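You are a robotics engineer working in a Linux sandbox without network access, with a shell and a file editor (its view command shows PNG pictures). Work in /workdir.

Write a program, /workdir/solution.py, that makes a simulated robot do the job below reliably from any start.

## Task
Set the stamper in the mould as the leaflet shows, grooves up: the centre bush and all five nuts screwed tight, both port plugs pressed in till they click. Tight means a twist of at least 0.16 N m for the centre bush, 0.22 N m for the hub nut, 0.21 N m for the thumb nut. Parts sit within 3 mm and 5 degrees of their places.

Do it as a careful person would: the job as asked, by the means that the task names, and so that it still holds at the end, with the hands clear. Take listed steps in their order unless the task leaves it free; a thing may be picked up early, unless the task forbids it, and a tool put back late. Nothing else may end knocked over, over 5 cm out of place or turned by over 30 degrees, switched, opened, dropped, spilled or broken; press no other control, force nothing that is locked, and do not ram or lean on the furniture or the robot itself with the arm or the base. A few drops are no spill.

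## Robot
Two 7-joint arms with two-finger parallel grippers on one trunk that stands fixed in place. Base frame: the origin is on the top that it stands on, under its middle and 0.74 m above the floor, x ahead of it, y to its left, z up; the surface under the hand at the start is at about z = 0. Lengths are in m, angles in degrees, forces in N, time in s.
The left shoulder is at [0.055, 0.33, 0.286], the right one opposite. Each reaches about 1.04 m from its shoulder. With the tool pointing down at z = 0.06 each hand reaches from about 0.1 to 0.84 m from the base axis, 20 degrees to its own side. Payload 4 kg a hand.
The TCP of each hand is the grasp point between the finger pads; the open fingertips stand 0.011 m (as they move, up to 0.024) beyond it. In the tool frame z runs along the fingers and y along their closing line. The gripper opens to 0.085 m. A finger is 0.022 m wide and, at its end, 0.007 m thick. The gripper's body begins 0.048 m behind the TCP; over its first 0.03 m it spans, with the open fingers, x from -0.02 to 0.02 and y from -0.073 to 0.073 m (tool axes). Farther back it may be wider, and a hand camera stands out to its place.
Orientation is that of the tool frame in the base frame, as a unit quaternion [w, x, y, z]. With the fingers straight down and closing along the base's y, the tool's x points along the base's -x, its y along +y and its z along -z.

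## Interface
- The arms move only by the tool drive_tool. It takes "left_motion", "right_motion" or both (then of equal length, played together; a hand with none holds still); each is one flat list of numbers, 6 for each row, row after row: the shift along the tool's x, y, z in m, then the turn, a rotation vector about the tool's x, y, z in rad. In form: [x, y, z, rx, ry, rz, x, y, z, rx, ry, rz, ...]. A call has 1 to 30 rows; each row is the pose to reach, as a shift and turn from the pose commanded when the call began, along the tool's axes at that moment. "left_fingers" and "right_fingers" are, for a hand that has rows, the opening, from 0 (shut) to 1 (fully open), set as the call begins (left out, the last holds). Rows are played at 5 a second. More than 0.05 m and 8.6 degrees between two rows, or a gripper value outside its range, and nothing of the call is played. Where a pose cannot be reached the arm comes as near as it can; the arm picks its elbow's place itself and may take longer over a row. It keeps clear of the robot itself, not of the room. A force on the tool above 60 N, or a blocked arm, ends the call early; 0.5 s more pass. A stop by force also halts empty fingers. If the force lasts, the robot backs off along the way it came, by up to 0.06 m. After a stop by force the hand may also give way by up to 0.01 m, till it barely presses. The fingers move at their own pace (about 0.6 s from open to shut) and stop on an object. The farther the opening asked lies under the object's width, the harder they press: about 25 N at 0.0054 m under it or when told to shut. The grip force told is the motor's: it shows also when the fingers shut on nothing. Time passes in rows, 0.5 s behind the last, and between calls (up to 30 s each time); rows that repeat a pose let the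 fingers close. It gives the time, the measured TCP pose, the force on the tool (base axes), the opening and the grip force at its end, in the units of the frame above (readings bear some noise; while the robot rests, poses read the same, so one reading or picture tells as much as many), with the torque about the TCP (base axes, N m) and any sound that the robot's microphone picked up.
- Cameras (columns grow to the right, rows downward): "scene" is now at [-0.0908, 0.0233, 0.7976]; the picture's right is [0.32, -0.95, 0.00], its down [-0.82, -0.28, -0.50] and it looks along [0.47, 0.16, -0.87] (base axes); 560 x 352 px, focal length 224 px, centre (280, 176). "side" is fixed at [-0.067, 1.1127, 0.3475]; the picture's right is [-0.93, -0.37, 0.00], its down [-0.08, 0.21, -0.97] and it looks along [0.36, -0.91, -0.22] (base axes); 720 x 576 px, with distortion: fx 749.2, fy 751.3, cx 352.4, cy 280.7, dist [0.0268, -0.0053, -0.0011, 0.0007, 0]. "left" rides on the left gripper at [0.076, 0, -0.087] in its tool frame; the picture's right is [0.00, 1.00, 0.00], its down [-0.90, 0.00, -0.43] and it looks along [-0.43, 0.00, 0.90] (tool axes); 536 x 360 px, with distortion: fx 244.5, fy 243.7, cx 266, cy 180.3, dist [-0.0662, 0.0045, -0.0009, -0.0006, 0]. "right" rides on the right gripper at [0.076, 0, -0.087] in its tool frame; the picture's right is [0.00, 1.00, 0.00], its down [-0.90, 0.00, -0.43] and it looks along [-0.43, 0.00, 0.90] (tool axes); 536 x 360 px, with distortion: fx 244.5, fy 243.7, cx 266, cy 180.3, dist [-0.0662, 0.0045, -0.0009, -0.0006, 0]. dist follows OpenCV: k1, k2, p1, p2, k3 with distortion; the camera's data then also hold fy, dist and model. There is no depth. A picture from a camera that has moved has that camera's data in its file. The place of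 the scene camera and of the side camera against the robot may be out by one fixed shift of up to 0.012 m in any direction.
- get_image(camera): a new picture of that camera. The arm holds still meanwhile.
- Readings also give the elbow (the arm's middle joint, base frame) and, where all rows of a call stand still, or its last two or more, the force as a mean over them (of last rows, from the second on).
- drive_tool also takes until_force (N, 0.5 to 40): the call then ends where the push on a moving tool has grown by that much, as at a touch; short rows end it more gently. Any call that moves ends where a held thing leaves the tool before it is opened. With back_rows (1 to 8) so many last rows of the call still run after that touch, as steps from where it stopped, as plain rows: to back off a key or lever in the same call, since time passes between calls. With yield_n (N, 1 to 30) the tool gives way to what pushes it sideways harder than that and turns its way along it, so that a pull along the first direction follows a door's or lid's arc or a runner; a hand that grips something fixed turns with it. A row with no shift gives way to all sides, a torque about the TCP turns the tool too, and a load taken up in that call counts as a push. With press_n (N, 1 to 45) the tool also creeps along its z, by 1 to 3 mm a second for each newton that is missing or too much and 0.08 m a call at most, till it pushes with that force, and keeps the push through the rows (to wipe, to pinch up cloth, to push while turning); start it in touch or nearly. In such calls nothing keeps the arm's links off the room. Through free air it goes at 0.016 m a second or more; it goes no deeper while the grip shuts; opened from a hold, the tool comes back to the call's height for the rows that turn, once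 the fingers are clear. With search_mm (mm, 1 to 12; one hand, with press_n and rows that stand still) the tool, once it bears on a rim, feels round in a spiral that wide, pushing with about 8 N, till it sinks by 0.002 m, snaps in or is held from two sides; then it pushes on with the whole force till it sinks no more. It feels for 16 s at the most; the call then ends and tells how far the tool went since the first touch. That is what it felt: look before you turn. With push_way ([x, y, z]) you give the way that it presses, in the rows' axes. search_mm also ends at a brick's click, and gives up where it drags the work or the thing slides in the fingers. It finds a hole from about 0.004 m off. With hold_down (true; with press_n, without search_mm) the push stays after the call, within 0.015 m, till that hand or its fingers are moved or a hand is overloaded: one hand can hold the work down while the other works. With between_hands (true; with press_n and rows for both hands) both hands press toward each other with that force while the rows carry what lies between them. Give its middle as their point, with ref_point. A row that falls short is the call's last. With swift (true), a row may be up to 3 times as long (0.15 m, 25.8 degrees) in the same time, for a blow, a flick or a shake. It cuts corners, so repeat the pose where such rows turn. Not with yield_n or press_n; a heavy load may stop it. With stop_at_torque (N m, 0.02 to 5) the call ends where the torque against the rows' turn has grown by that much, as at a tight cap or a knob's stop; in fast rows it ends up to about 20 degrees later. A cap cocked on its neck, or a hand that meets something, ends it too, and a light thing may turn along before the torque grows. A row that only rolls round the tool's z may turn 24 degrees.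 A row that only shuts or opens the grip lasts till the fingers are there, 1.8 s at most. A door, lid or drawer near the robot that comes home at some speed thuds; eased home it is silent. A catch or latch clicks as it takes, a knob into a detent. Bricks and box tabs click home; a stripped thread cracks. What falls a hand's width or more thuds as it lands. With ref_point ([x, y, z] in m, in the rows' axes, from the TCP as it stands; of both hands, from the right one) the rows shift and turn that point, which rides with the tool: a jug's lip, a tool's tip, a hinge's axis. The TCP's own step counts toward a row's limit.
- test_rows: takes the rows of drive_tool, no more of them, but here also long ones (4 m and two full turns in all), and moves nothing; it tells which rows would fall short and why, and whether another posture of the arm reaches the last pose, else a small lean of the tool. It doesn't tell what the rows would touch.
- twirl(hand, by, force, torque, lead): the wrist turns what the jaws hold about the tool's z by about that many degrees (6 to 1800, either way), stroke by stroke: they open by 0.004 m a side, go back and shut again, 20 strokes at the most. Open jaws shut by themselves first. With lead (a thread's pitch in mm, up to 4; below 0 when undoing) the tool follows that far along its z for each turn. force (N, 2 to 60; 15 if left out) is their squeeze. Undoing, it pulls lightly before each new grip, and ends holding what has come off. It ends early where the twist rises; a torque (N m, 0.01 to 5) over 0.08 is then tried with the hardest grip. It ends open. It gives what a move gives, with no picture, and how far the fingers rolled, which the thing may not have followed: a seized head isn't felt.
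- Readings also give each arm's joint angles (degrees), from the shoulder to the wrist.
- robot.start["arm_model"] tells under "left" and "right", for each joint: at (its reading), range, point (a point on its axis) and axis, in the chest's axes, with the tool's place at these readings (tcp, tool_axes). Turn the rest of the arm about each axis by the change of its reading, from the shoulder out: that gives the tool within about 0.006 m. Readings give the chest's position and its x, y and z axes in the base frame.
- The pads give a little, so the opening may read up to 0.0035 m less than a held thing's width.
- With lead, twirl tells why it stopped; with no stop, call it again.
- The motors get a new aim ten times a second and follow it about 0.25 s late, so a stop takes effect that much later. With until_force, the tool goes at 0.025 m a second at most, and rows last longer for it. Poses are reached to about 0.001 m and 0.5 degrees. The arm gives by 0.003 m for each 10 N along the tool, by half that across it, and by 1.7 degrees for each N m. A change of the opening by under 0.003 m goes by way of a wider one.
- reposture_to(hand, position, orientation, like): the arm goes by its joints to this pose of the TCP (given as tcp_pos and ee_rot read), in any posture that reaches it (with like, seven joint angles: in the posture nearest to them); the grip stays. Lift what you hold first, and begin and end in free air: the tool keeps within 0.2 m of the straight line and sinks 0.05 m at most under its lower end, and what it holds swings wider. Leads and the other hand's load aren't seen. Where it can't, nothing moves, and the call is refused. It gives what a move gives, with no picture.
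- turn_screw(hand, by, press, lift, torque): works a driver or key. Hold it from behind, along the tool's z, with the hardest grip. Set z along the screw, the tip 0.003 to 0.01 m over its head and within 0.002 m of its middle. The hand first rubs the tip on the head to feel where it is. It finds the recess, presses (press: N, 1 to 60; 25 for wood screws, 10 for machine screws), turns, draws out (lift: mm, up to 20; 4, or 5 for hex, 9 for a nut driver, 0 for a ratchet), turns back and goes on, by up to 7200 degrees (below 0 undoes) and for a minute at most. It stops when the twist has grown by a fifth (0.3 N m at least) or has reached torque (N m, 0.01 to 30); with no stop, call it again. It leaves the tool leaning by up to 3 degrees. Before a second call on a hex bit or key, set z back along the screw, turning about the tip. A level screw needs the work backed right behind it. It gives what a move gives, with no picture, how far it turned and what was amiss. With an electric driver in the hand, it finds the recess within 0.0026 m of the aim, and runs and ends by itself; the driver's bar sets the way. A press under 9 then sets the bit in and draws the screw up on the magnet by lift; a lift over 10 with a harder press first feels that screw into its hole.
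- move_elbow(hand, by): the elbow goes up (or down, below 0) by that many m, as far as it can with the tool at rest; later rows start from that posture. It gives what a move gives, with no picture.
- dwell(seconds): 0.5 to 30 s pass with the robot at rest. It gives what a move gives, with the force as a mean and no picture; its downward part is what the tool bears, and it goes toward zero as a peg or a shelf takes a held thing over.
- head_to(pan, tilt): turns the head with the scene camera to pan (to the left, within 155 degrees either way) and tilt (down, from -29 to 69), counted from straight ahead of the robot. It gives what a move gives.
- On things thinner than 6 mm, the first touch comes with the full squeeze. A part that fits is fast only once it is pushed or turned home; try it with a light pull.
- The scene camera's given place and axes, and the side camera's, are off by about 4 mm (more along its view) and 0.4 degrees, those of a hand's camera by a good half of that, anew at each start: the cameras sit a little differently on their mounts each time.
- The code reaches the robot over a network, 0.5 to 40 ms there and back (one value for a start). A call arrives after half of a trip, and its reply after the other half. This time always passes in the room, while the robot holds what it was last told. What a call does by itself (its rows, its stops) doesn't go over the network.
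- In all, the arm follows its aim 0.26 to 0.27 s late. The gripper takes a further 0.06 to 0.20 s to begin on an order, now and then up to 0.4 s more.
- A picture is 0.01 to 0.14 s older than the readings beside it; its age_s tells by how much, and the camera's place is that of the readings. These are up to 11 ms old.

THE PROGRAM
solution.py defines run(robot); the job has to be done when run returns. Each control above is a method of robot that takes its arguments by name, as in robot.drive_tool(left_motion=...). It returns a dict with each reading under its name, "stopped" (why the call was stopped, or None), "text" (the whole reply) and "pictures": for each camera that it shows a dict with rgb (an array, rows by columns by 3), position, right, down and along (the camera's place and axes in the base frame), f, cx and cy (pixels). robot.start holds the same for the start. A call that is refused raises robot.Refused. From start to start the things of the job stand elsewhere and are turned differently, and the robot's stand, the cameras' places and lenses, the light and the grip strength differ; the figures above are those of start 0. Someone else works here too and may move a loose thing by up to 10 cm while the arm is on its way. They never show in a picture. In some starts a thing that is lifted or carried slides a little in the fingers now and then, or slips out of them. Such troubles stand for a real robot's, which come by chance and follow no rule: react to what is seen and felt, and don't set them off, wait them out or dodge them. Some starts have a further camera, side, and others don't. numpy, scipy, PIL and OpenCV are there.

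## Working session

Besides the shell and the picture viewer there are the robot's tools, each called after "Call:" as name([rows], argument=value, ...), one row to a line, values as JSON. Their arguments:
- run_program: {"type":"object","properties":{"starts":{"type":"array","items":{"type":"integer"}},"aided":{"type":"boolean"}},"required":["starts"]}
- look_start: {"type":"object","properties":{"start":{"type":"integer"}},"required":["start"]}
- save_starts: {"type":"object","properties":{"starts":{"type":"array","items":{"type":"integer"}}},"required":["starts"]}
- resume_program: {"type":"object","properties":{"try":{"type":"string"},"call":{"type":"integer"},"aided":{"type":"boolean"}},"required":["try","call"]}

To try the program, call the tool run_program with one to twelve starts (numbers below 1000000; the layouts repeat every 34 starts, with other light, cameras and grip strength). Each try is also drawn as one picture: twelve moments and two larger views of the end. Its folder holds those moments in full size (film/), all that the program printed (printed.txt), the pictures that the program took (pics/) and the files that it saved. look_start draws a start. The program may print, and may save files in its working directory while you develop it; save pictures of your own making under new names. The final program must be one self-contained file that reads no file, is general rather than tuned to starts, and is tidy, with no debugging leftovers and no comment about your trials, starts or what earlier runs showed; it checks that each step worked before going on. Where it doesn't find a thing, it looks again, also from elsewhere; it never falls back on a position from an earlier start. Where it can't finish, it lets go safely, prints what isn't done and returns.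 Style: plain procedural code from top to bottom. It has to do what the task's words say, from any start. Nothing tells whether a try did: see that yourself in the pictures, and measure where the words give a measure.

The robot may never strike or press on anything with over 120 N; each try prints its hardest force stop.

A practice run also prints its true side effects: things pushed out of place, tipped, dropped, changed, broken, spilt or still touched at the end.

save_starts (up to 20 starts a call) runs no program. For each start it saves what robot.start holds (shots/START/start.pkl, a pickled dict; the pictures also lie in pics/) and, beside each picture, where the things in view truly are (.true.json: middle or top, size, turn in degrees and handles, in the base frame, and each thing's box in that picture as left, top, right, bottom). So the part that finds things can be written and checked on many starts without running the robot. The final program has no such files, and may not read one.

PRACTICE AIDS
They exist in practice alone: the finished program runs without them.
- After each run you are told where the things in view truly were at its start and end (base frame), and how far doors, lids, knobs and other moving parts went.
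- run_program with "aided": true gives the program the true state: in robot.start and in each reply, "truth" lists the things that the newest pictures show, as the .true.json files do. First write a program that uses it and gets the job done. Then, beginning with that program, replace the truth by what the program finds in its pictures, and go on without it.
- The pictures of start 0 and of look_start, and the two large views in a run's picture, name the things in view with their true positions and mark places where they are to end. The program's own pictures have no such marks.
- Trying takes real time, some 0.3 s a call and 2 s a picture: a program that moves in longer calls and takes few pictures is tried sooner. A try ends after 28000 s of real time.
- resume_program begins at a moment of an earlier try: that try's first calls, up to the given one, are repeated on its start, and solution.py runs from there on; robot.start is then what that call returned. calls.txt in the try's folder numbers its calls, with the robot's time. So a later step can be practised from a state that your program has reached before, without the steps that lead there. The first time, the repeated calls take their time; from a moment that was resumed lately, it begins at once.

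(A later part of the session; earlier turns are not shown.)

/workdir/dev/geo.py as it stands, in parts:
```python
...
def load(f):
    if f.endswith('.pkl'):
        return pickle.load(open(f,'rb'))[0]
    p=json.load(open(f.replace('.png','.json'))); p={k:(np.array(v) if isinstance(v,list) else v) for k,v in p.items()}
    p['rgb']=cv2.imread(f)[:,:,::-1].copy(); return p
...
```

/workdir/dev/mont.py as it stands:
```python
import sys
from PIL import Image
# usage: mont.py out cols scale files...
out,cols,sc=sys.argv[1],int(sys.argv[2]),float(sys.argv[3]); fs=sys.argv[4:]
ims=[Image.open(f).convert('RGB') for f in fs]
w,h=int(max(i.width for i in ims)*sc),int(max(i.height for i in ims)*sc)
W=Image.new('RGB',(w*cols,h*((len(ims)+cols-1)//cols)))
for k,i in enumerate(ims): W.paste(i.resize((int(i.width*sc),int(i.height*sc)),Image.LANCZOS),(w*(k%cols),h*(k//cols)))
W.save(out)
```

View /workdir/start0/pics/000_scene.png

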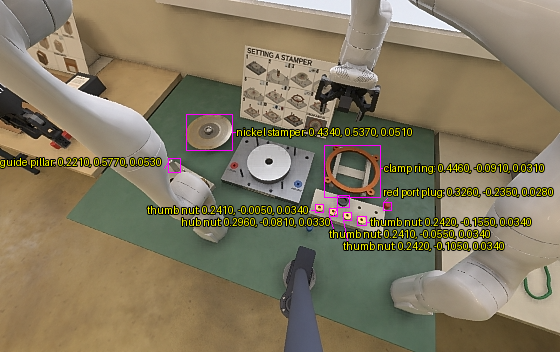

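View /workdir/dev/leaflet.png

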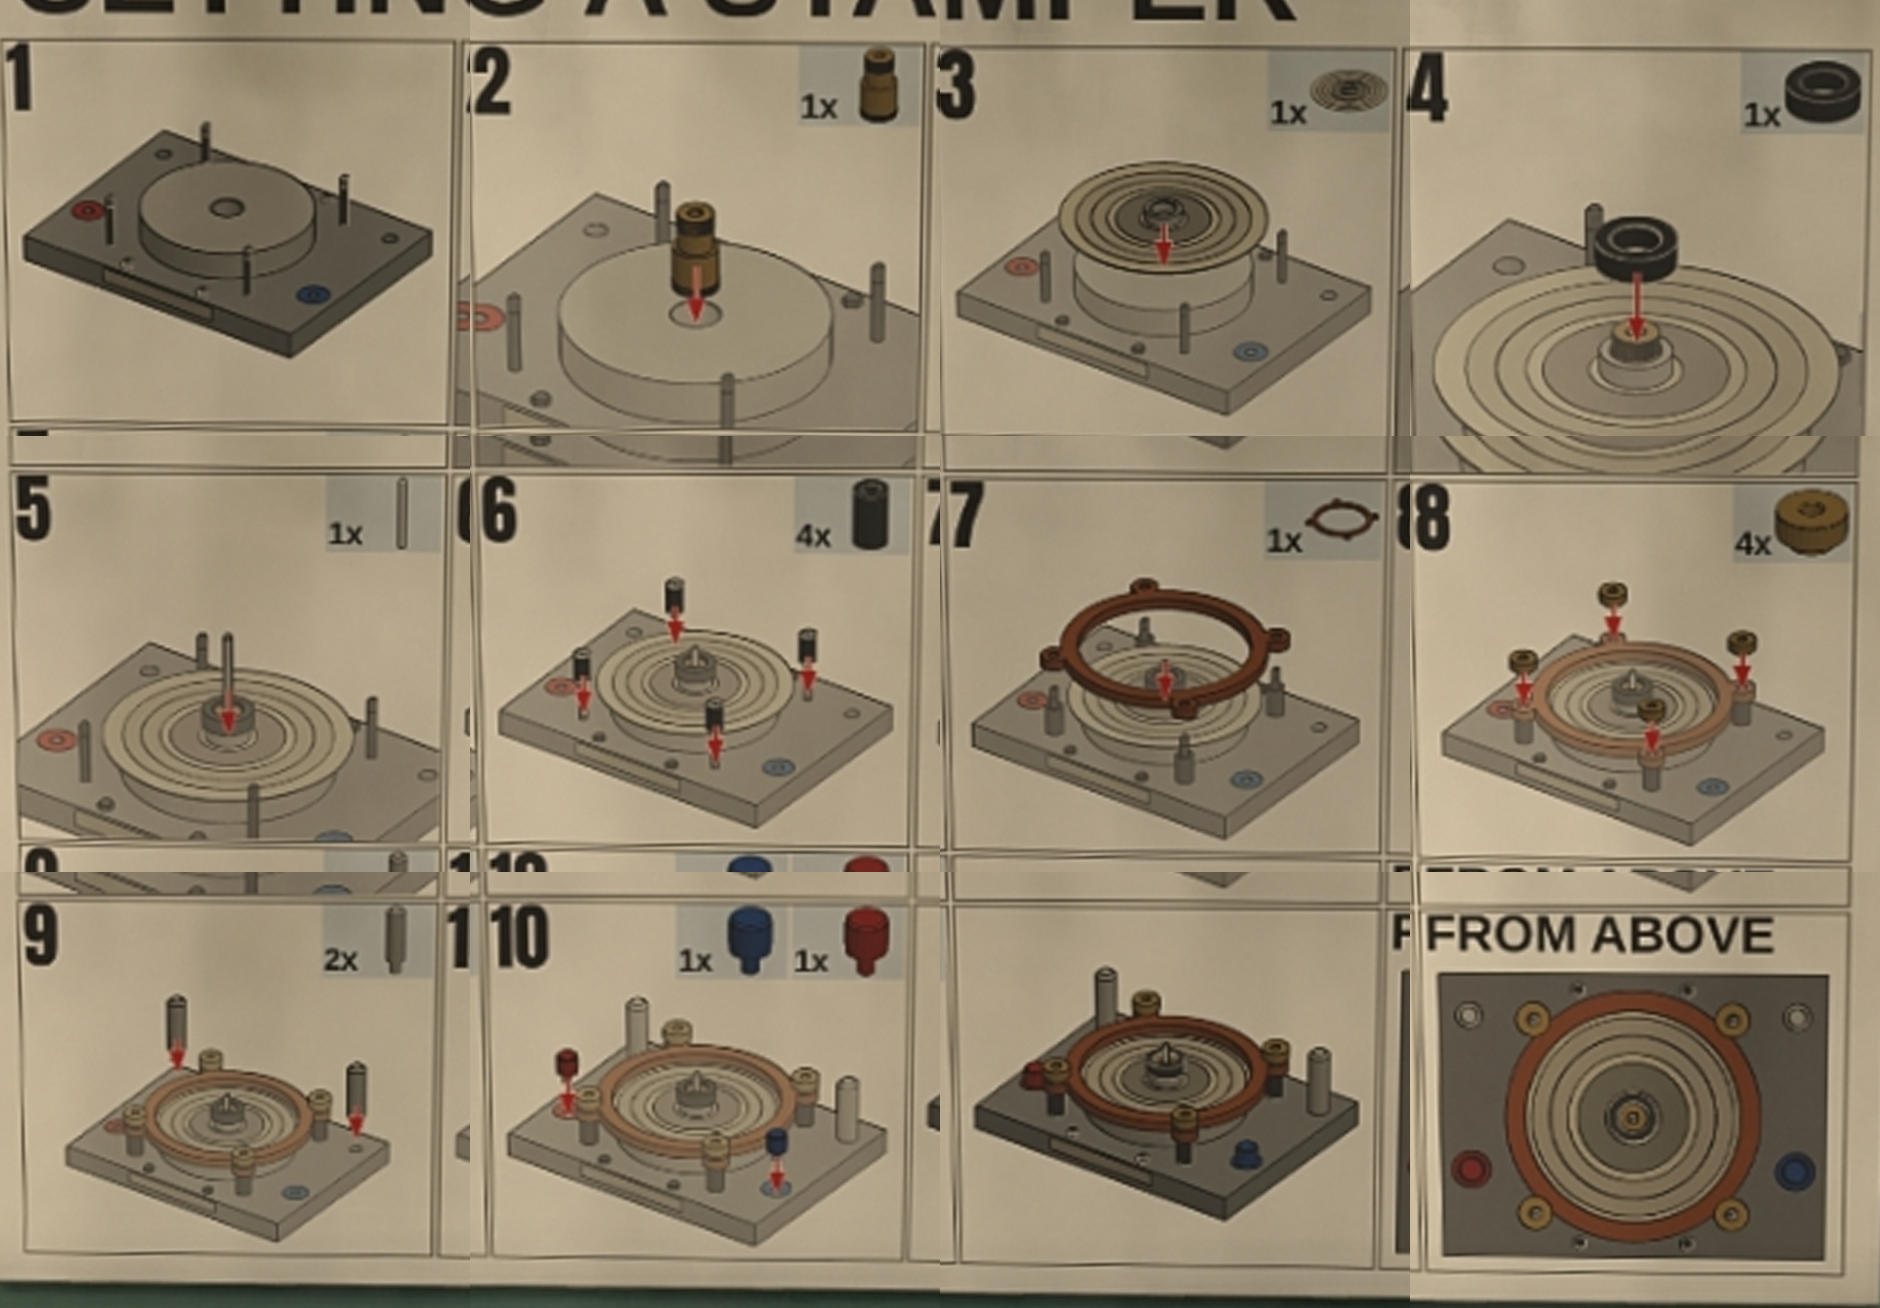

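```bash
cd /workdir; ls runs/014_start0 runs/014_start0/pics; python3 dev/mont.py /tmp/m.png 3 1.0 runs/014_start{0,2,3,4,6,7,9,15,20,25,26,32}/scene1.png; cat shots/0/pics/000_scene.true.json | head -c 3000
```

```text
runs/014_start0:
backl.pkl
backl.png
backr.pkl
backr.png
calls.txt
film
film.png
guide pi0.pkl
guide pi0.png
guide pi1.pkl
guide pi1.png
guide pi2.pkl
guide pi2.png
guide pi3.pkl
guide pi3.png
left0.pkl
left0.png
left1.pkl
left1.png
left2.pkl
left2.png
log.txt
nickel s0.pkl
nickel s0.png
nickel s1.pkl
nickel s1.png
nickel s2.pkl
nickel s2.png
nickel s3.pkl
nickel s3.png
pics
printed.txt
right0.pkl
right0.png
right1.pkl
right1.png
right2.pkl
right2.png
scene.pkl
scene.png
scene1.pkl
scene1.png
sleft0.pkl
sleft0.png
sleft1.pkl
sleft1.png
sleft2.pkl
sleft2.png
solution.py
sright0.pkl
sright0.png
sright1.pkl
sright1.png
sright2.pkl
sright2.png
x.pkl
x.png

runs/014_start0/pics:
000_left.json
000_left.png
000_right.json
000_right.png
000_scene.json
000_scene.png
000_side.json
000_side.png
001_left.json
001_left.png
002_right.json
002_right.png
007_scene.json
007_scene.png
009_left.json
009_left.png
011_left.json
011_left.png
014_left.json
014_left.png
016_left.json
016_left.png
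019_left.json
019_left.png
021_left.json
021_left.png
026_right.json
026_right.png
029_right.json
029_right.png
031_right.json
031_right.png
034_right.json
034_right.png
036_right.json
036_right.png
039_right.json
039_right.png
044_scene.json
044_scene.png
045_scene.json
045_scene.png
050_left.json
050_left.png
054_scene.json
054_scene.png
057_scene.json
057_scene.png
058_left.json
058_left.png
060_left.json
060_left.png
063_left.json
063_left.png
065_left.json
065_left.png
068_left.json
068_left.png
070_left.json
070_left.png
073_left.json
073_left.png
077_left.json
077_left.png
078_scene.json
078_scene.png
080_scene.json
080_scene.png
081_left.json
081_left.png
084_left.json
084_left.png
086_scene.json
086_scene.png
087_scene.json
087_scene.png
091_left.json
091_left.png
095_scene.json
095_scene.png
098_scene.json
098_scene.png
099_left.json
099_left.png
101_left.json
101_left.png
104_left.json
104_left.png
106_left.json
106_left.png
109_left.json
109_left.png
111_left.json
111_left.png
114_left.json
114_left.png
118_left.json
118_left.png
119_scene.json
119_scene.png
121_scene.json
121_scene.png
122_left.json
122_left.png
125_left.json
125_left.png
127_scene.json
127_scene.png
129_scene.json
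129_scene.png
131_scene.json
131_scene.png
{"time_s": 0.0, "things": [{"name": "guide pillar", "centre": [0.234, 0.635, 0.053], "size": [0.022, 0.021, 0.09], "yaw": 78.0, "tilt": 0, "foot_top_z": [0.008, 0.098]}, {"name": "guide pillar", "centre": [0.221, 0.577, 0.053], "size": [0.022, 0.021, 0.09], "yaw": 78.0, "tilt": 0, "foot_top_z": [0.008, 0.098], "box": [168, 158, 180, 172]}, {"name": "nickel stamper", "centre": [0.434, 0.537, 0.051], "size": [0.2, 0.2, 0.013], "yaw": 85.0, "tilt": 0, "foot_top_z": [0.044, 0.057], "handles": [[0.434, 0.537, 0.051]], "box": [186, 114, 232, 150]}, {"name": "centre pin", "centre": [0.209, 0.518, 0.042], "size": [0.007, 0.007, 0.076], "yaw": 78.0, "tilt": 0, "foot_top_z": [0.004, 0.08]}, {"name": "clamp ring", "centre": [0.446, -0.091, 0.031], "size": [0.212, 0.212, 0.012], "yaw": -90.0, "tilt": 0, "foot_top_z": [0.025, 0.037], "box": [324, 145, 380, 197]}, {"name": "spacer sleeve", "centre": [0.175, 0.597, 0.042], "size": [0.018, 0.018, 0.031], "yaw": 78.0, "tilt": 0, "foot_top_z": [0.026, 0.057]}, {"name": "spacer sleeve", "centre": [0.164, 0.548, 0.042], "size": [0.018, 0.018, 0.031], "yaw": 78.0, "tilt": 0, "foot_top_z": [0.026, 0.057]}, {"name": "spacer sleeve", "centre": [0.153, 0.499, 0.042], "size": [0.018, 0.018, 0.031], "yaw": 78.0, "tilt": 0, "foot_top_z": [0.026, 0.057]}, {"name": "spacer sleeve", "centre": [0.142, 0.451, 0.042], "size": [0.018, 0.018, 0.031], "yaw": 78.0, "tilt": 0, "foot_top_z": [0.026, 0.057]}, {"name": "centre bush", "centre": [0.189, 0.428, 0.053], "size": [0.03, 0.03, 0.054], "yaw": 146.0, "tilt": 0, "foot_top_z": [0.026, 0.08]}, {"name": "hub nut", "centre": [0.296, -0.081, 0.033], "size": [0.04, 0.04, 0.014], "yaw": -120.0, "tilt": 0, "foot_top_z": [0.026, 0.04], "box": [337, 195, 349, 207]}, {"name":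 "thumb nut", "centre": [0.241, -0.005, 0.034], "size": [0.028, 0.028, 0.016], "yaw": 91.0, "tilt": 0, "foot_top_z": [0.026, 0.042], "box": [315, 204, 323, 212]}, {"name": "thumb nut", "centre": [0.241, -0.055, 0.034], "size": [0.028, 0.028, 0.016], "yaw": 91.0, "tilt": 0, "foot_top_z": [0.026, 0.042], "box": [329, 208, 337, 216]}, {"name": "thumb nut", "centre": [0.242, -0.105, 0.034], "size": [0.028, 0.028, 0.016], "yaw": 91.0, "tilt": 0, "foot_top_z": [0.026, 0.042], "box": [343, 212, 351, 220]}, {"name": "thumb nut", "centre": [0.242, -0.155, 0.034], "size": [0.028, 0.028, 0.016], "yaw": 91.0, "tilt": 0, "foot_top_z": [0.026, 0.042], "box": [357, 216, 366, 225]}, {"name": "red port plug", "centre": [0.326, -0.235, 0.028], "size": [0.022, 0.021, 0.034], "yaw": 32.0, "tilt": 7, "foot_top_z": [0.009, 0.047], "box": [383, 202, 391, 210]}]}
```

View /tmp/m.png

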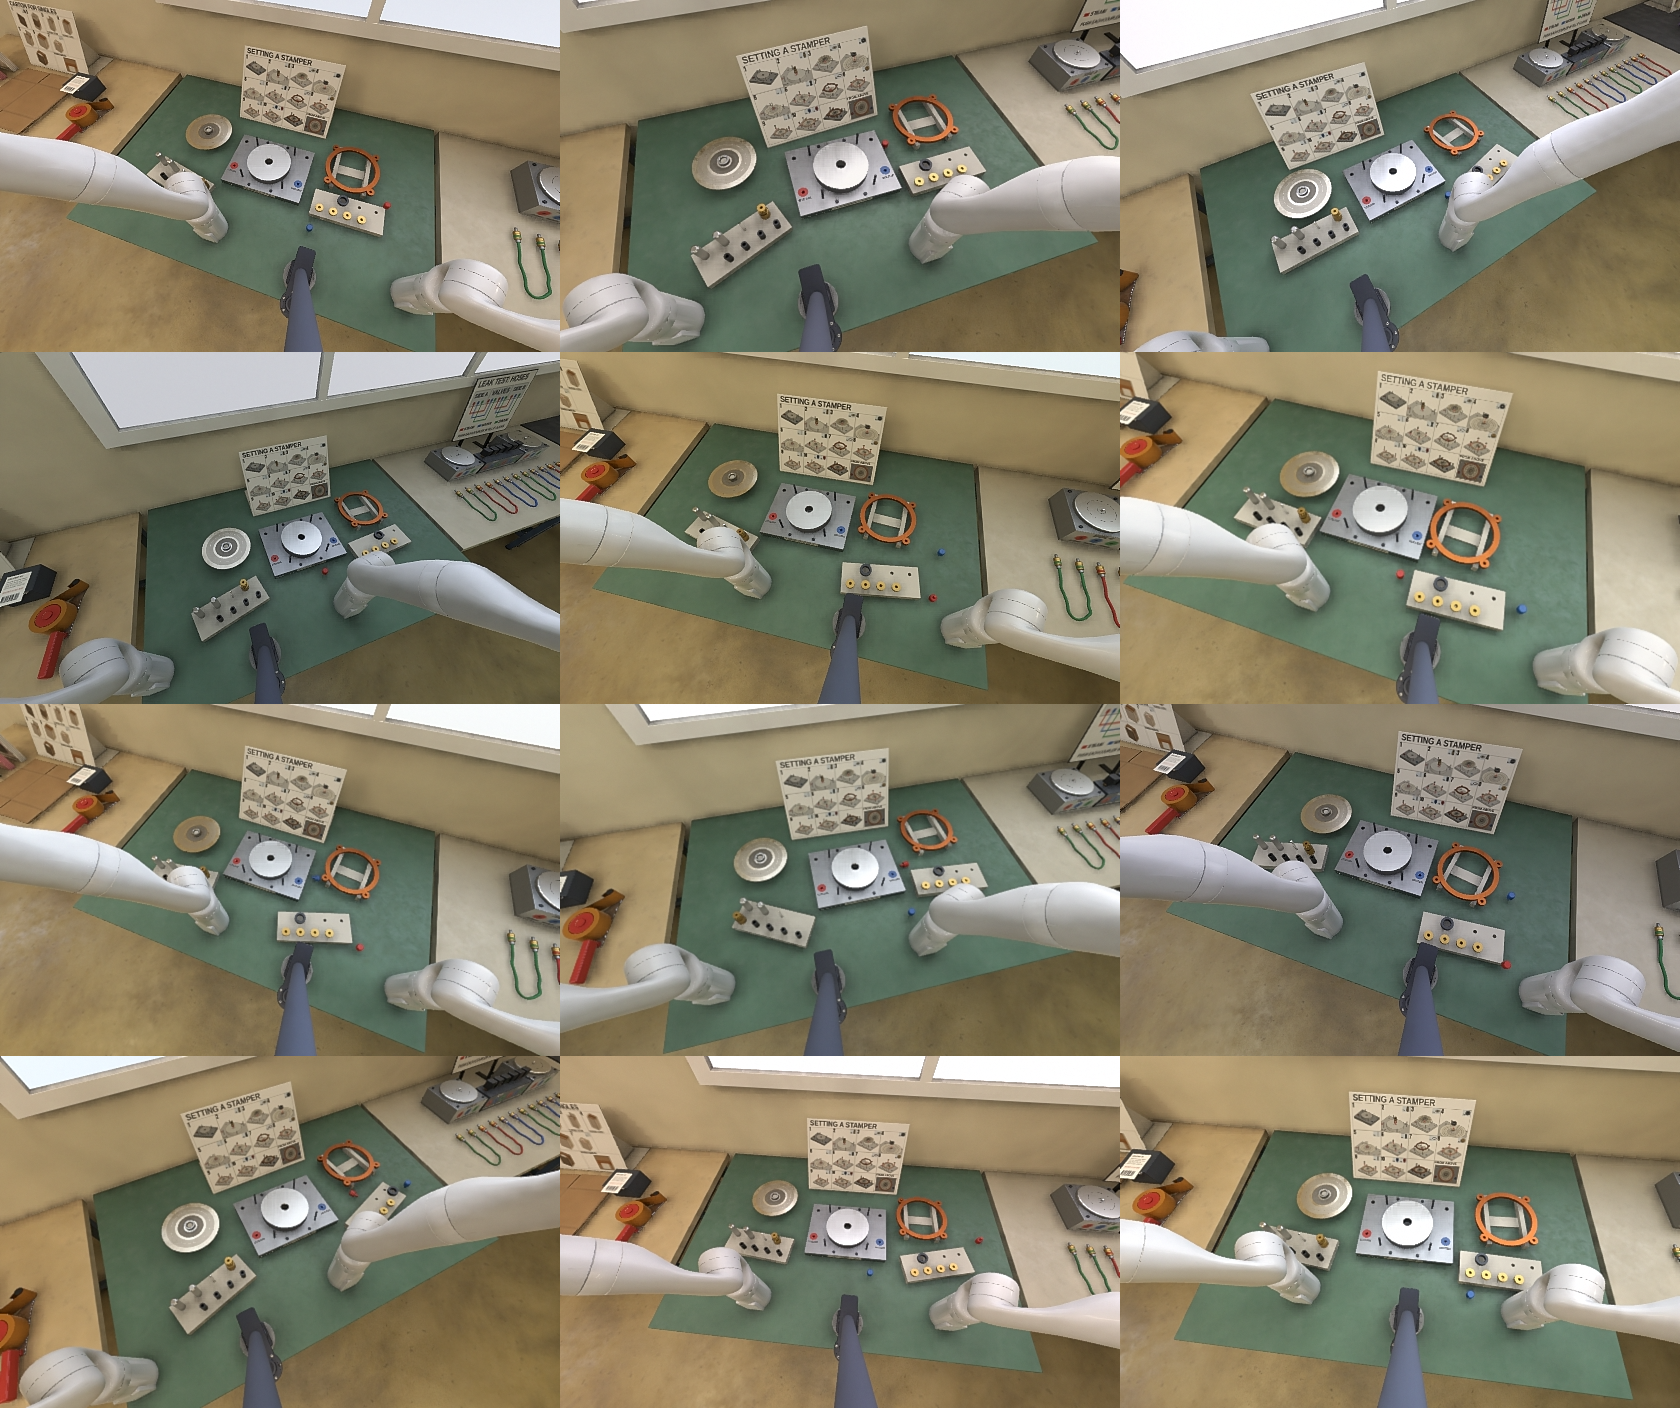

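```bash
cd /workdir; python3 dev/mont.py /tmp/m2.png 3 1.0 runs/014_start{0,9}/s{left,right}{0,1,2}.png; ls runs/004_start1/*.png; python3 - <<'E'
import pickle,pprint
s=pickle.load(open('shots/0/start.pkl','rb'))
pprint.pprint(s['arm_model'],width=200,compact=True)
print([k for k in s])
E
```

```text
runs/004_start1/a00.png
runs/004_start1/a01.png
runs/004_start1/a02.png
runs/004_start1/a03.png
runs/004_start1/a10.png
runs/004_start1/a11.png
runs/004_start1/a12.png
runs/004_start1/a13.png
runs/004_start1/a20.png
runs/004_start1/a21.png
runs/004_start1/a22.png
runs/004_start1/a23.png
runs/004_start1/b0.png
runs/004_start1/b1.png
runs/004_start1/b2.png
runs/004_start1/b3.png
runs/004_start1/b4.png
runs/004_start1/b5.png
runs/004_start1/b6.png
runs/004_start1/b7.png
runs/004_start1/film.png
{'left': {'at': [-85.95, 4.41, 4.32, 90.12, -0.33, 85.48, -89.71],
          'axis': [[0.0, 0.0, -1.0], [-0.9975, 0.0706, 0.0], [0.0054, 0.0766, 0.997], [-1.0, -0.0045, 0.0058], [-0.0049, 0.9969, -0.0787], [-1.0, -0.0049, 0.0], [0.0, 0.0, -1.0]],
          'point': [[0.06, 0.33, -0.1283], [0.0546, 0.3304, 0.0], [0.0494, 0.347, 0.2098], [0.0569, 0.3631, 0.4195], [0.0623, 0.5709, 0.4031], [0.0619, 0.6765, 0.3947], [0.0621, 0.6765, 0.2273]],
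          'range': [[-175.0, 175.0], [-126.0, 126.0], [-175.0, 175.0], [2.0, 145.0], [-175.0, 175.0], [-117.0, 117.0], [-175.0, 175.0]],
          'slides': [False, False, False, False, False, False, False],
          'tcp': [0.0621, 0.6765, 0.0852],
          'tool_axes': [[-1.0, 0.0001, 0.0], [0.0001, 1.0, 0.0], [0.0, 0.0, -1.0]]},
 'right': {'at': [48.43, 21.63, 1.36, 68.99, -0.5, 89.38, 132.85],
           'axis': [[0.0, 0.0, 1.0], [-0.7482, 0.6635, 0.0], [-0.2446, -0.2758, -0.9296], [-0.7334, 0.6798, -0.0087], [-0.6798, -0.7333, 0.0108], [-0.7333, 0.6799, 0.0], [0.0, 0.0, 1.0]],
           'point': [[0.06, -0.33, -0.1283], [0.064, -0.3336, 0.0], [0.1202, -0.2798, 0.1956], [0.167, -0.2174, 0.3911], [0.304, -0.0603, 0.3888], [0.3759, 0.0175, 0.3877], [0.3758, 0.0177, 0.2202]],
           'range': [[-175.0, 175.0], [-126.0, 126.0], [-175.0, 175.0], [2.0, 145.0], [-175.0, 175.0], [-117.0, 117.0], [-175.0, 175.0]],
           'slides': [False, False, False, False, False, False, False],
           'tcp': [0.3758, 0.0177, 0.0782],
           'tool_axes': [[-1.0, -0.0004, 0.0], [-0.0004, 1.0, 0.0], [0.0, 0.0, -1.0]]}}
['stopped', 'text', 'clock', 'left_tcp_pos', 'left_ee_rot', 'left_wrist_force', 'left_moment', 'left_finger_gap', 'left_grip_force', 'left_joint angles', 'left_elbow', 'right_tcp_pos', 'right_ee_rot', 'right_wrist_force', 'right_moment', 'right_finger_gap', 'right_grip_force', 'right_joint angles', 'right_elbow', 'chest position', 'chest axes', 'head pan, tilt', 'pictures', 'arm_model']
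```

View /tmp/m2.png

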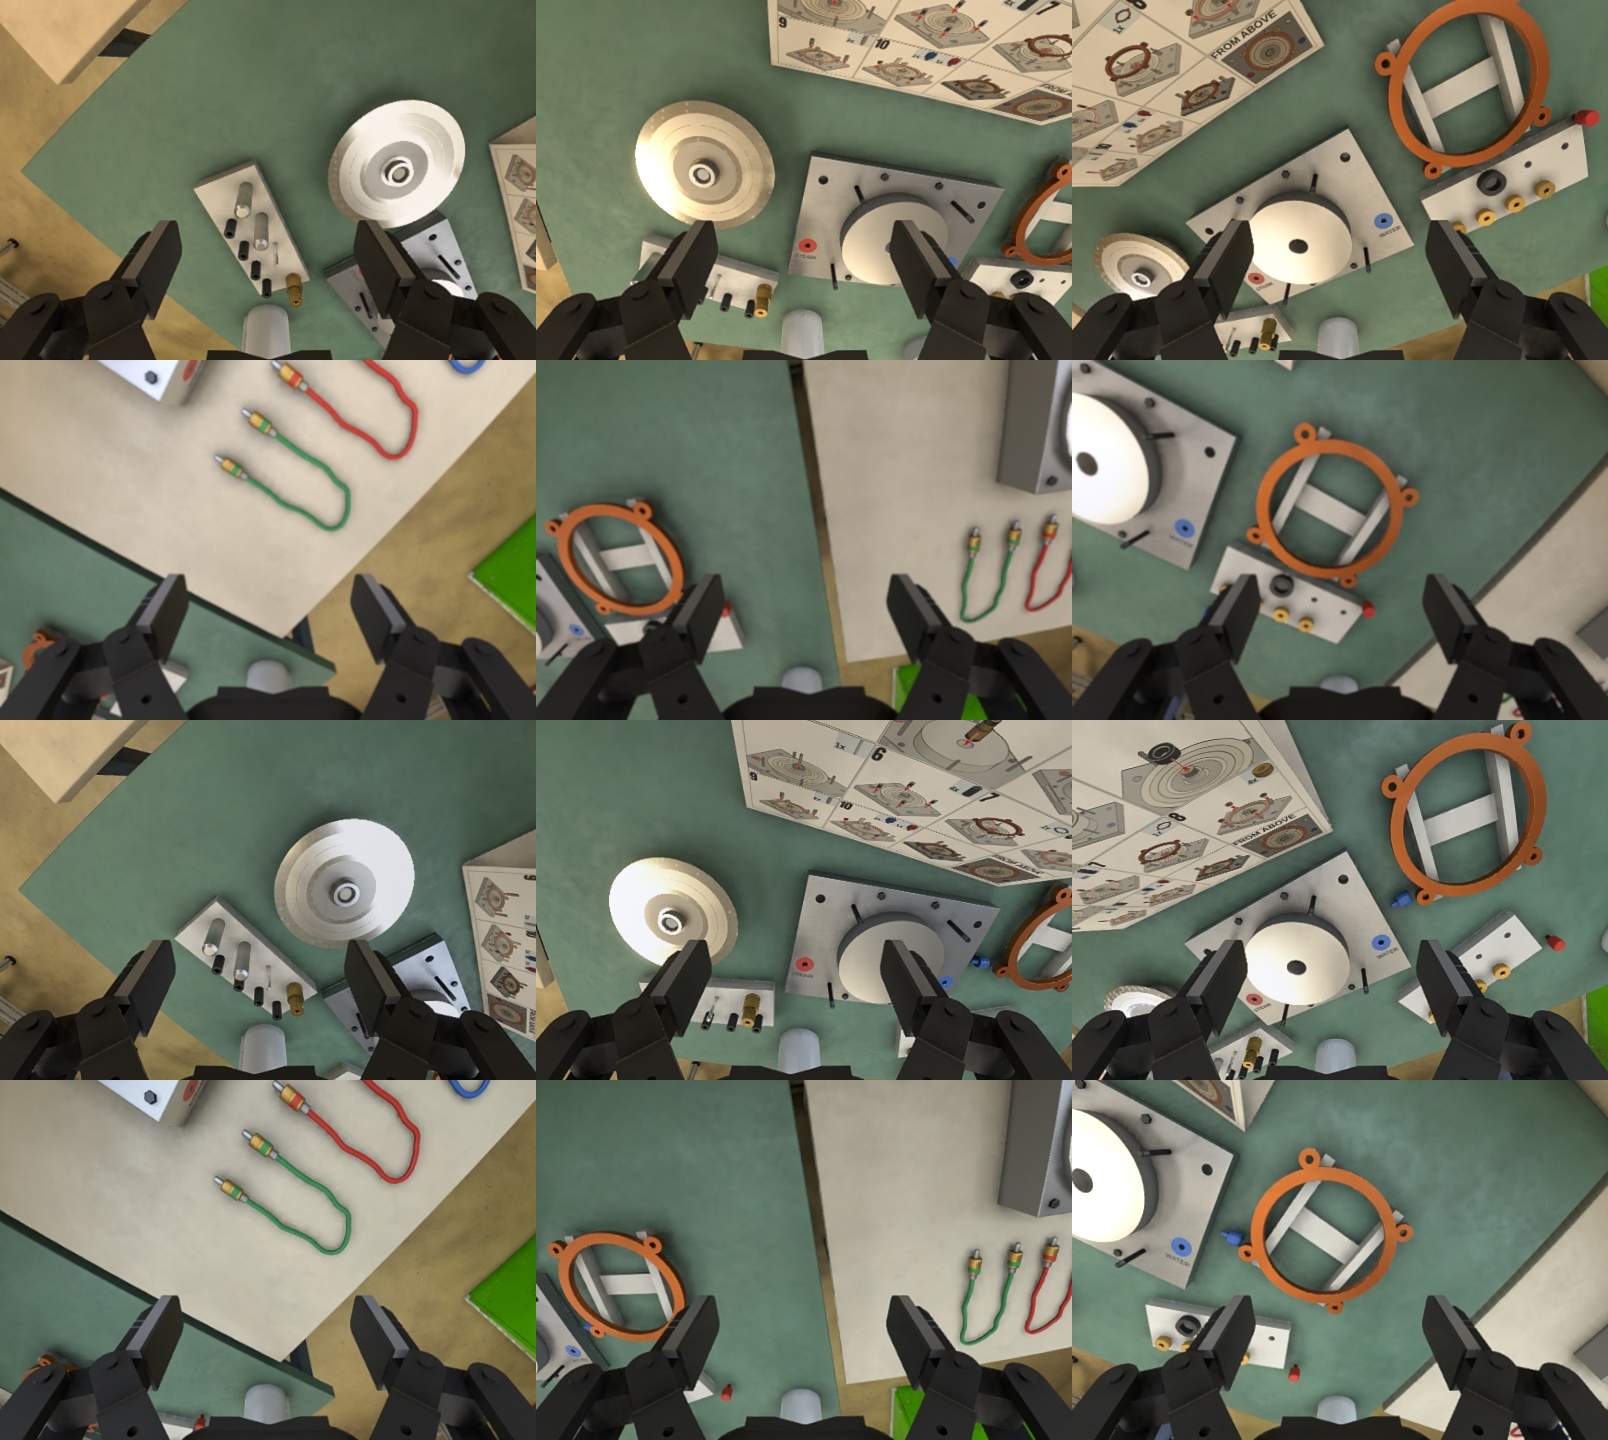

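```bash
cd /workdir; python3 dev/mont.py /tmp/m3.png 3 1.1 runs/004_start1/b?.png; ls runs/01[0-3]_start1/*.png runs/007_start1/*.png | tr '\n' ' '
```

```text
runs/007_start1/a0.png runs/007_start1/a1.png runs/007_start1/a2.png runs/007_start1/a3.png runs/007_start1/a4.png runs/007_start1/a5.png runs/007_start1/film.png runs/007_start1/l0.png runs/007_start1/l1.png runs/007_start1/l2.png runs/007_start1/s0.png runs/010_start1/centre b0.png runs/010_start1/centre b1.png runs/010_start1/centre b2.png runs/010_start1/done0.png runs/010_start1/film.png runs/010_start1/nickel s0.png runs/010_start1/nickel s1.png runs/010_start1/nickel s2.png runs/010_start1/s0.png runs/010_start1/x.png runs/011_start1/centre p0.png runs/011_start1/centre p1.png runs/011_start1/centre p2.png runs/011_start1/film.png runs/011_start1/hub nut0.png runs/011_start1/hub nut1.png runs/011_start1/hub nut2.png runs/011_start1/hub nut3.png runs/011_start1/nickel s3.png runs/011_start1/x.png runs/012_start1/centre p3.png runs/012_start1/film.png runs/012_start1/spacer s0.png runs/012_start1/spacer s1.png runs/012_start1/spacer s2.png runs/012_start1/spacer s3.png runs/012_start1/x.png runs/013_start1/clamp ri0.png runs/013_start1/clamp ri1.png runs/013_start1/clamp ri2.png runs/013_start1/clamp ri3.png runs/013_start1/film.png runs/013_start1/guide pi0.png runs/013_start1/guide pi1.png runs/013_start1/guide pi2.png runs/013_start1/guide pi3.png runs/013_start1/red port0.png runs/013_start1/red port1.png runs/013_start1/red port2.png runs/013_start1/red port3.png runs/013_start1/s0.png runs/013_start1/s1.png runs/013_start1/s2.png runs/013_start1/thumb nu0.png runs/013_start1/thumb nu1.png runs/013_start1/thumb nu2.png runs/013_start1/thumb nu3.png runs/013_start1/x.png 
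```

View /tmp/m3.png

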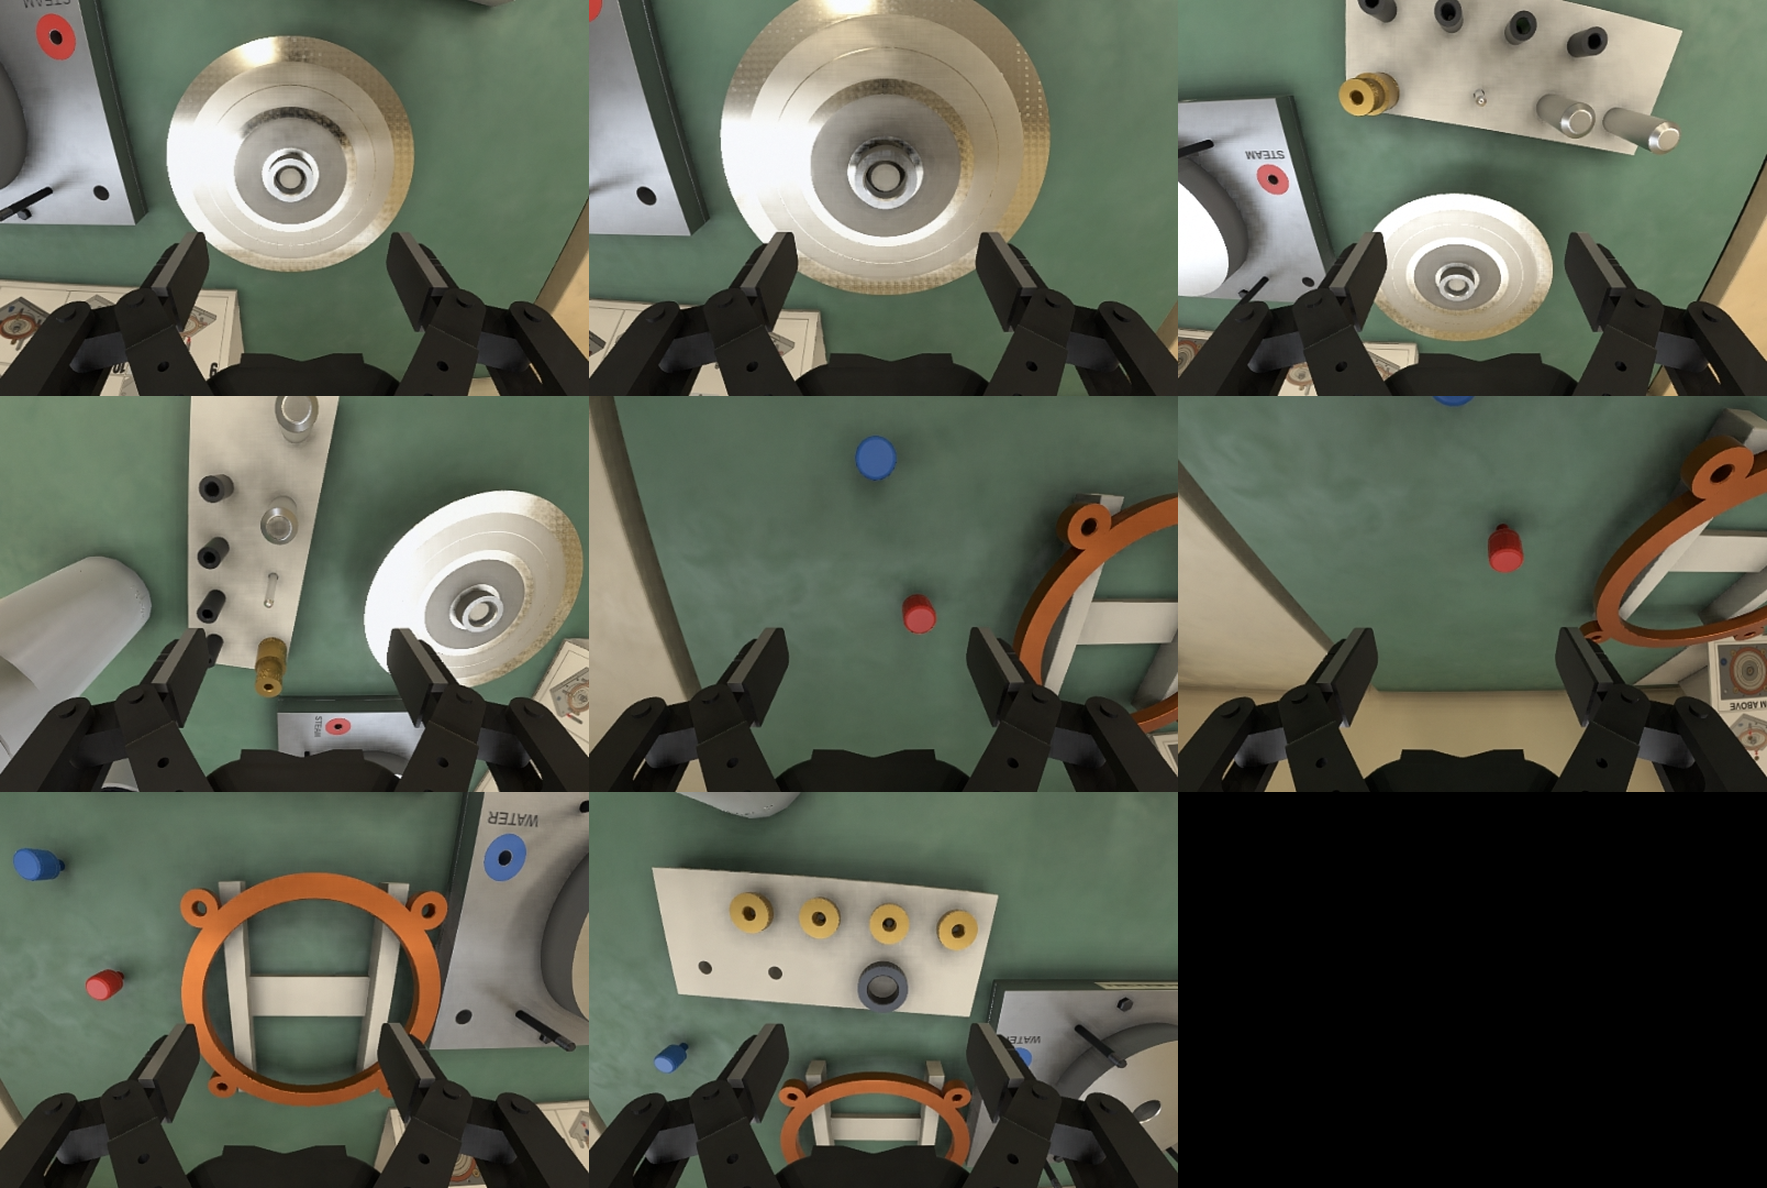

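```bash
cd /workdir; python3 dev/mont.py /tmp/m3.png 3 1.0 "runs/010_start1/centre b1.png" "runs/010_start1/nickel s1.png" "runs/011_start1/hub nut1.png" "runs/011_start1/centre p1.png" "runs/012_start1/spacer s1.png" "runs/013_start1/thumb nu1.png" "runs/013_start1/red port1.png" "runs/014_start0/guide pi1.png" "runs/014_start9/guide pi1.png" "runs/011_start1/centre p0.png" "runs/014_start0/guide pi0.png" "runs/012_start1/spacer s0.png"
python3 - <<'E'
import json,numpy as np,glob
for s in range(34):
    T=json.load(open(f'/workdir/shots/{s}/pics/000_scene.true.json'))['things']
    d={}
    for t in T: d.setdefault(t['name'],[]).append(t)
    f=lambda n,i=0: '(%4d,%4d)'%tuple(round(v*1000) for v in d[n][i]['centre'][:2]) if n in d and len(d[n])>i else '    -      '
    print('%2d'%s,'st',f('nickel stamper'),'rg',f('clamp ring'),'sl',f('spacer sleeve'),f('spacer sleeve',3),'bu',f('centre bush'),'tn',f('thumb nut'),f('thumb nut',3),'hn',f('hub nut'),'red',f('red port plug'),d.get('red port plug',[{}])[0].get('tilt'),'blue',f('blue port plug'))
E
```

```text
 0 st ( 434, 537) rg ( 446, -91) sl ( 175, 597) ( 142, 451) bu ( 189, 428) tn ( 241,  -5) ( 242,-155) hn ( 296, -81) red ( 326,-235) 7 blue     -      
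 1 st ( 421, 343) rg ( 433,-243) sl ( 201, 441) ( 177, 293) bu ( 236, 283) tn ( 186,-180) ( 173,-329) hn ( 233,-234) red ( 414,-421) 0 blue     -      
 2 st ( 484, 180) rg ( 476,-513) sl ( 173, 199) ( 229,  59) bu ( 273,  88) tn ( 239,-387) ( 242,-537) hn ( 292,-436) red ( 414,-345) 0 blue     -      
 3 st ( 450,  49) rg ( 424,-607) sl ( 252, 119) ( 251, -31) bu ( 303, -21) tn ( 149,-525) ( 186,-671) hn ( 212,-561) red ( 121,-715) 90 blue     -      
 4 st ( 421,  42) rg ( 441,-616) sl ( 148, 115) ( 185, -30) bu ( 233,  10) tn ( 207,-496) ( 220,-646) hn ( 272,-605) red ( 195,-307) 0 blue     -      
 5 st ( 471, 432) rg ( 448,-210) sl ( 224, 457) ( 203, 308) bu ( 256, 311) tn ( 232,-151) ( 240,-301) hn ( 241,-361) red ( 189,-154) 0 blue     -      
 6 st ( 446, 587) rg ( 406, -68) sl ( 185, 580) ( 150, 434) bu ( 203, 432) tn ( 120,  21) ( 142,-128) hn ( 179, -21) red ( 141,-254) 180 blue     -      
 7 st ( 429, 514) rg ( 370, -41) sl ( 223, 593) ( 211, 443) bu ( 264, 449) tn ( 130,  38) ( 138,-112) hn ( 184,  -9) red ( 180, 108) 0 blue     -      
 8 st ( 404, 204) rg ( 435,-418) sl ( 200, 357) ( 196, 207) bu ( 256, 237) tn ( 186,-308) ( 188,-458) hn ( 238,-358) red ( 235,-567) 0 blue     -      
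 9 st ( 375, 582) rg ( 433, -91) sl ( 140, 580) ( 159, 431) bu ( 209, 448) tn ( 104,  74) ( 151, -69) hn ( 169,  43) red ( 144,-180) 0 blue     -      
10 st ( 484, 178) rg ( 438,-478) sl ( 169, 173) ( 105,  37) bu ( 157,  24) tn ( 229,-390) ( 229,-540) hn ( 281,-440) red ( 307,-643) 0 blue     -      
11 st ( 455, 136) rg ( 449,-480) sl ( 173, 183) ( 108,  48) bu ( 190, 235) tn ( 237,-416) ( 245,-566) hn ( 292,-464) red ( 169,-339) 0 blue     -      
12 st ( 423, 371) rg ( 437,-275) sl ( 180, 464) ( 172, 314) bu ( 224, 321) tn ( 210,-128) ( 209,-278) hn ( 262,-178) red ( 199,  13) 0 blue     -      
13 st ( 481, 181) rg ( 452,-474) sl ( 184, 226) ( 158,  78) bu ( 200, 278) tn ( 248,-446) ( 248,-596) hn ( 300,-496) red ( 162,-584) 0 blue     -      
14 st ( 404, 212) rg ( 439,-449) sl ( 120, 163) ( 133,  13) bu ( 184,  55) tn ( 222,-350) ( 222,-500) hn ( 274,-399) red ( 393,-294) 0 blue     -      
15 st ( 482, 173) rg ( 490,-510) sl ( 222, 202) ( 155,  68) bu ( 250, 251) tn ( 238,-402) ( 224,-552) hn ( 288,-476) red ( 355,-369) 90 blue     -      
16 st ( 451,  74) rg ( 472,-516) sl ( 189, 192) ( 141,  50) bu ( 177,  28) tn ( 235,-438) ( 230,-588) hn ( 234,-643) red ( 351,-636) 90 blue     -      
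17 st ( 420, 231) rg ( 412,-437) sl ( 192, 305) ( 155, 159) bu ( 208, 156) tn ( 189,-318) ( 168,-466) hn ( 233,-374) red ( 196,-160) 0 blue     -      
18 st ( 474, 369) rg ( 485,-313) sl ( 180, 420) ( 175, 270) bu ( 220, 299) tn ( 229,-190) ( 229,-340) hn ( 290,-210) red ( 215,-132) 0 blue     -      
19 st ( 414, 301) rg ( 443,-290) sl ( 171, 365) ( 174, 215) bu ( 226, 226) tn ( 218,-266) ( 206,-416) hn ( 272,-271) red ( 132, -99) 0 blue     -      
20 st ( 456, 525) rg ( 377, -61) sl ( 208, 617) ( 247, 472) bu ( 280, 506) tn ( 116,   9) ( 128,-141) hn ( 172, -37) red ( 105,-228) 6 blue     -      
21 st ( 447, 191) rg ( 455,-528) sl ( 135, 178) ( 171,  32) bu ( 219,  54) tn ( 229,-390) ( 229,-540) hn ( 281,-440) red ( 181,-393) 0 blue     -      
22 st ( 445,  -6) rg ( 443,-596) sl ( 142,  78) ( 198, -62) bu ( 242, -33) tn ( 238,-499) ( 239,-649) hn ( 290,-549) red ( 494,-443) 0 blue     -      
23 st ( 420, 484) rg ( 411, -91) sl ( 178, 612) ( 117, 474) bu ( 169, 463) tn ( 129,  89) ( 163, -57) hn ( 191,  53) red ( 264,-254) 0 blue     -      
24 st ( 393, 117) rg ( 449,-480) sl ( 142, 121) ( 135, -28) bu ( 180, -40) tn ( 248,-380) ( 243,-530) hn ( 298,-432) red ( 355,-649) 0 blue     -      
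25 st ( 443,  61) rg ( 460,-619) sl ( 154, 107) ( 197, -37) bu ( 244, -13) tn ( 156,-500) ( 210,-640) hn ( 252,-686) red ( 318,-559) 90 blue     -      
26 st ( 486, 366) rg ( 449,-280) sl ( 237, 431) ( 222, 282) bu ( 276, 307) tn ( 195,-232) ( 231,-378) hn ( 258,-268) red ( 370,-515) 180 blue     -      
27 st ( 471, 273) rg ( 434,-379) sl ( 188, 282) ( 196, 133) bu ( 181, 337) tn ( 219,-281) ( 202,-430) hn ( 265,-336) red ( 188,-179) 0 blue     -      
28 st ( 403, 269) rg ( 456,-405) sl ( 173, 308) ( 175, 158) bu ( 227, 169) tn ( 231,-299) ( 240,-449) hn ( 292,-411) red ( 170,-335) 0 blue     -      
29 st ( 456, 557) rg ( 445, -58) sl ( 207, 609) ( 123, 486) bu ( 198, 481) tn ( 227,  22) ( 231,-128) hn ( 288,   5) red ( 135, -62) 0 blue     -      
30 st ( 449, 211) rg ( 449,-445) sl ( 223, 240) ( 244,  92) bu ( 294, 109) tn ( 248,-332) ( 241,-482) hn ( 298,-384) red ( 170,-532) 0 blue     -      
31 st ( 422, -23) rg ( 471,-619) sl ( 183,  57) ( 130, -83) bu ( 187,-112) tn ( 241,-486) ( 230,-636) hn ( 289,-540) red ( 146,-598) 0 blue     -      
32 st ( 395, 343) rg ( 376,-311) sl ( 173, 446) ( 157, 297) bu ( 209, 301) tn ( 159,-183) ( 155,-333) hn ( 211,-222) red ( 172,-447) 0 blue     -      
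33 st ( 397, 187) rg ( 442,-484) sl ( 155, 160) ( 135,  12) bu ( 187,  14) tn ( 205,-406) ( 204,-556) hn ( 255,-436) red ( 359,-621) 0 blue     -      
```

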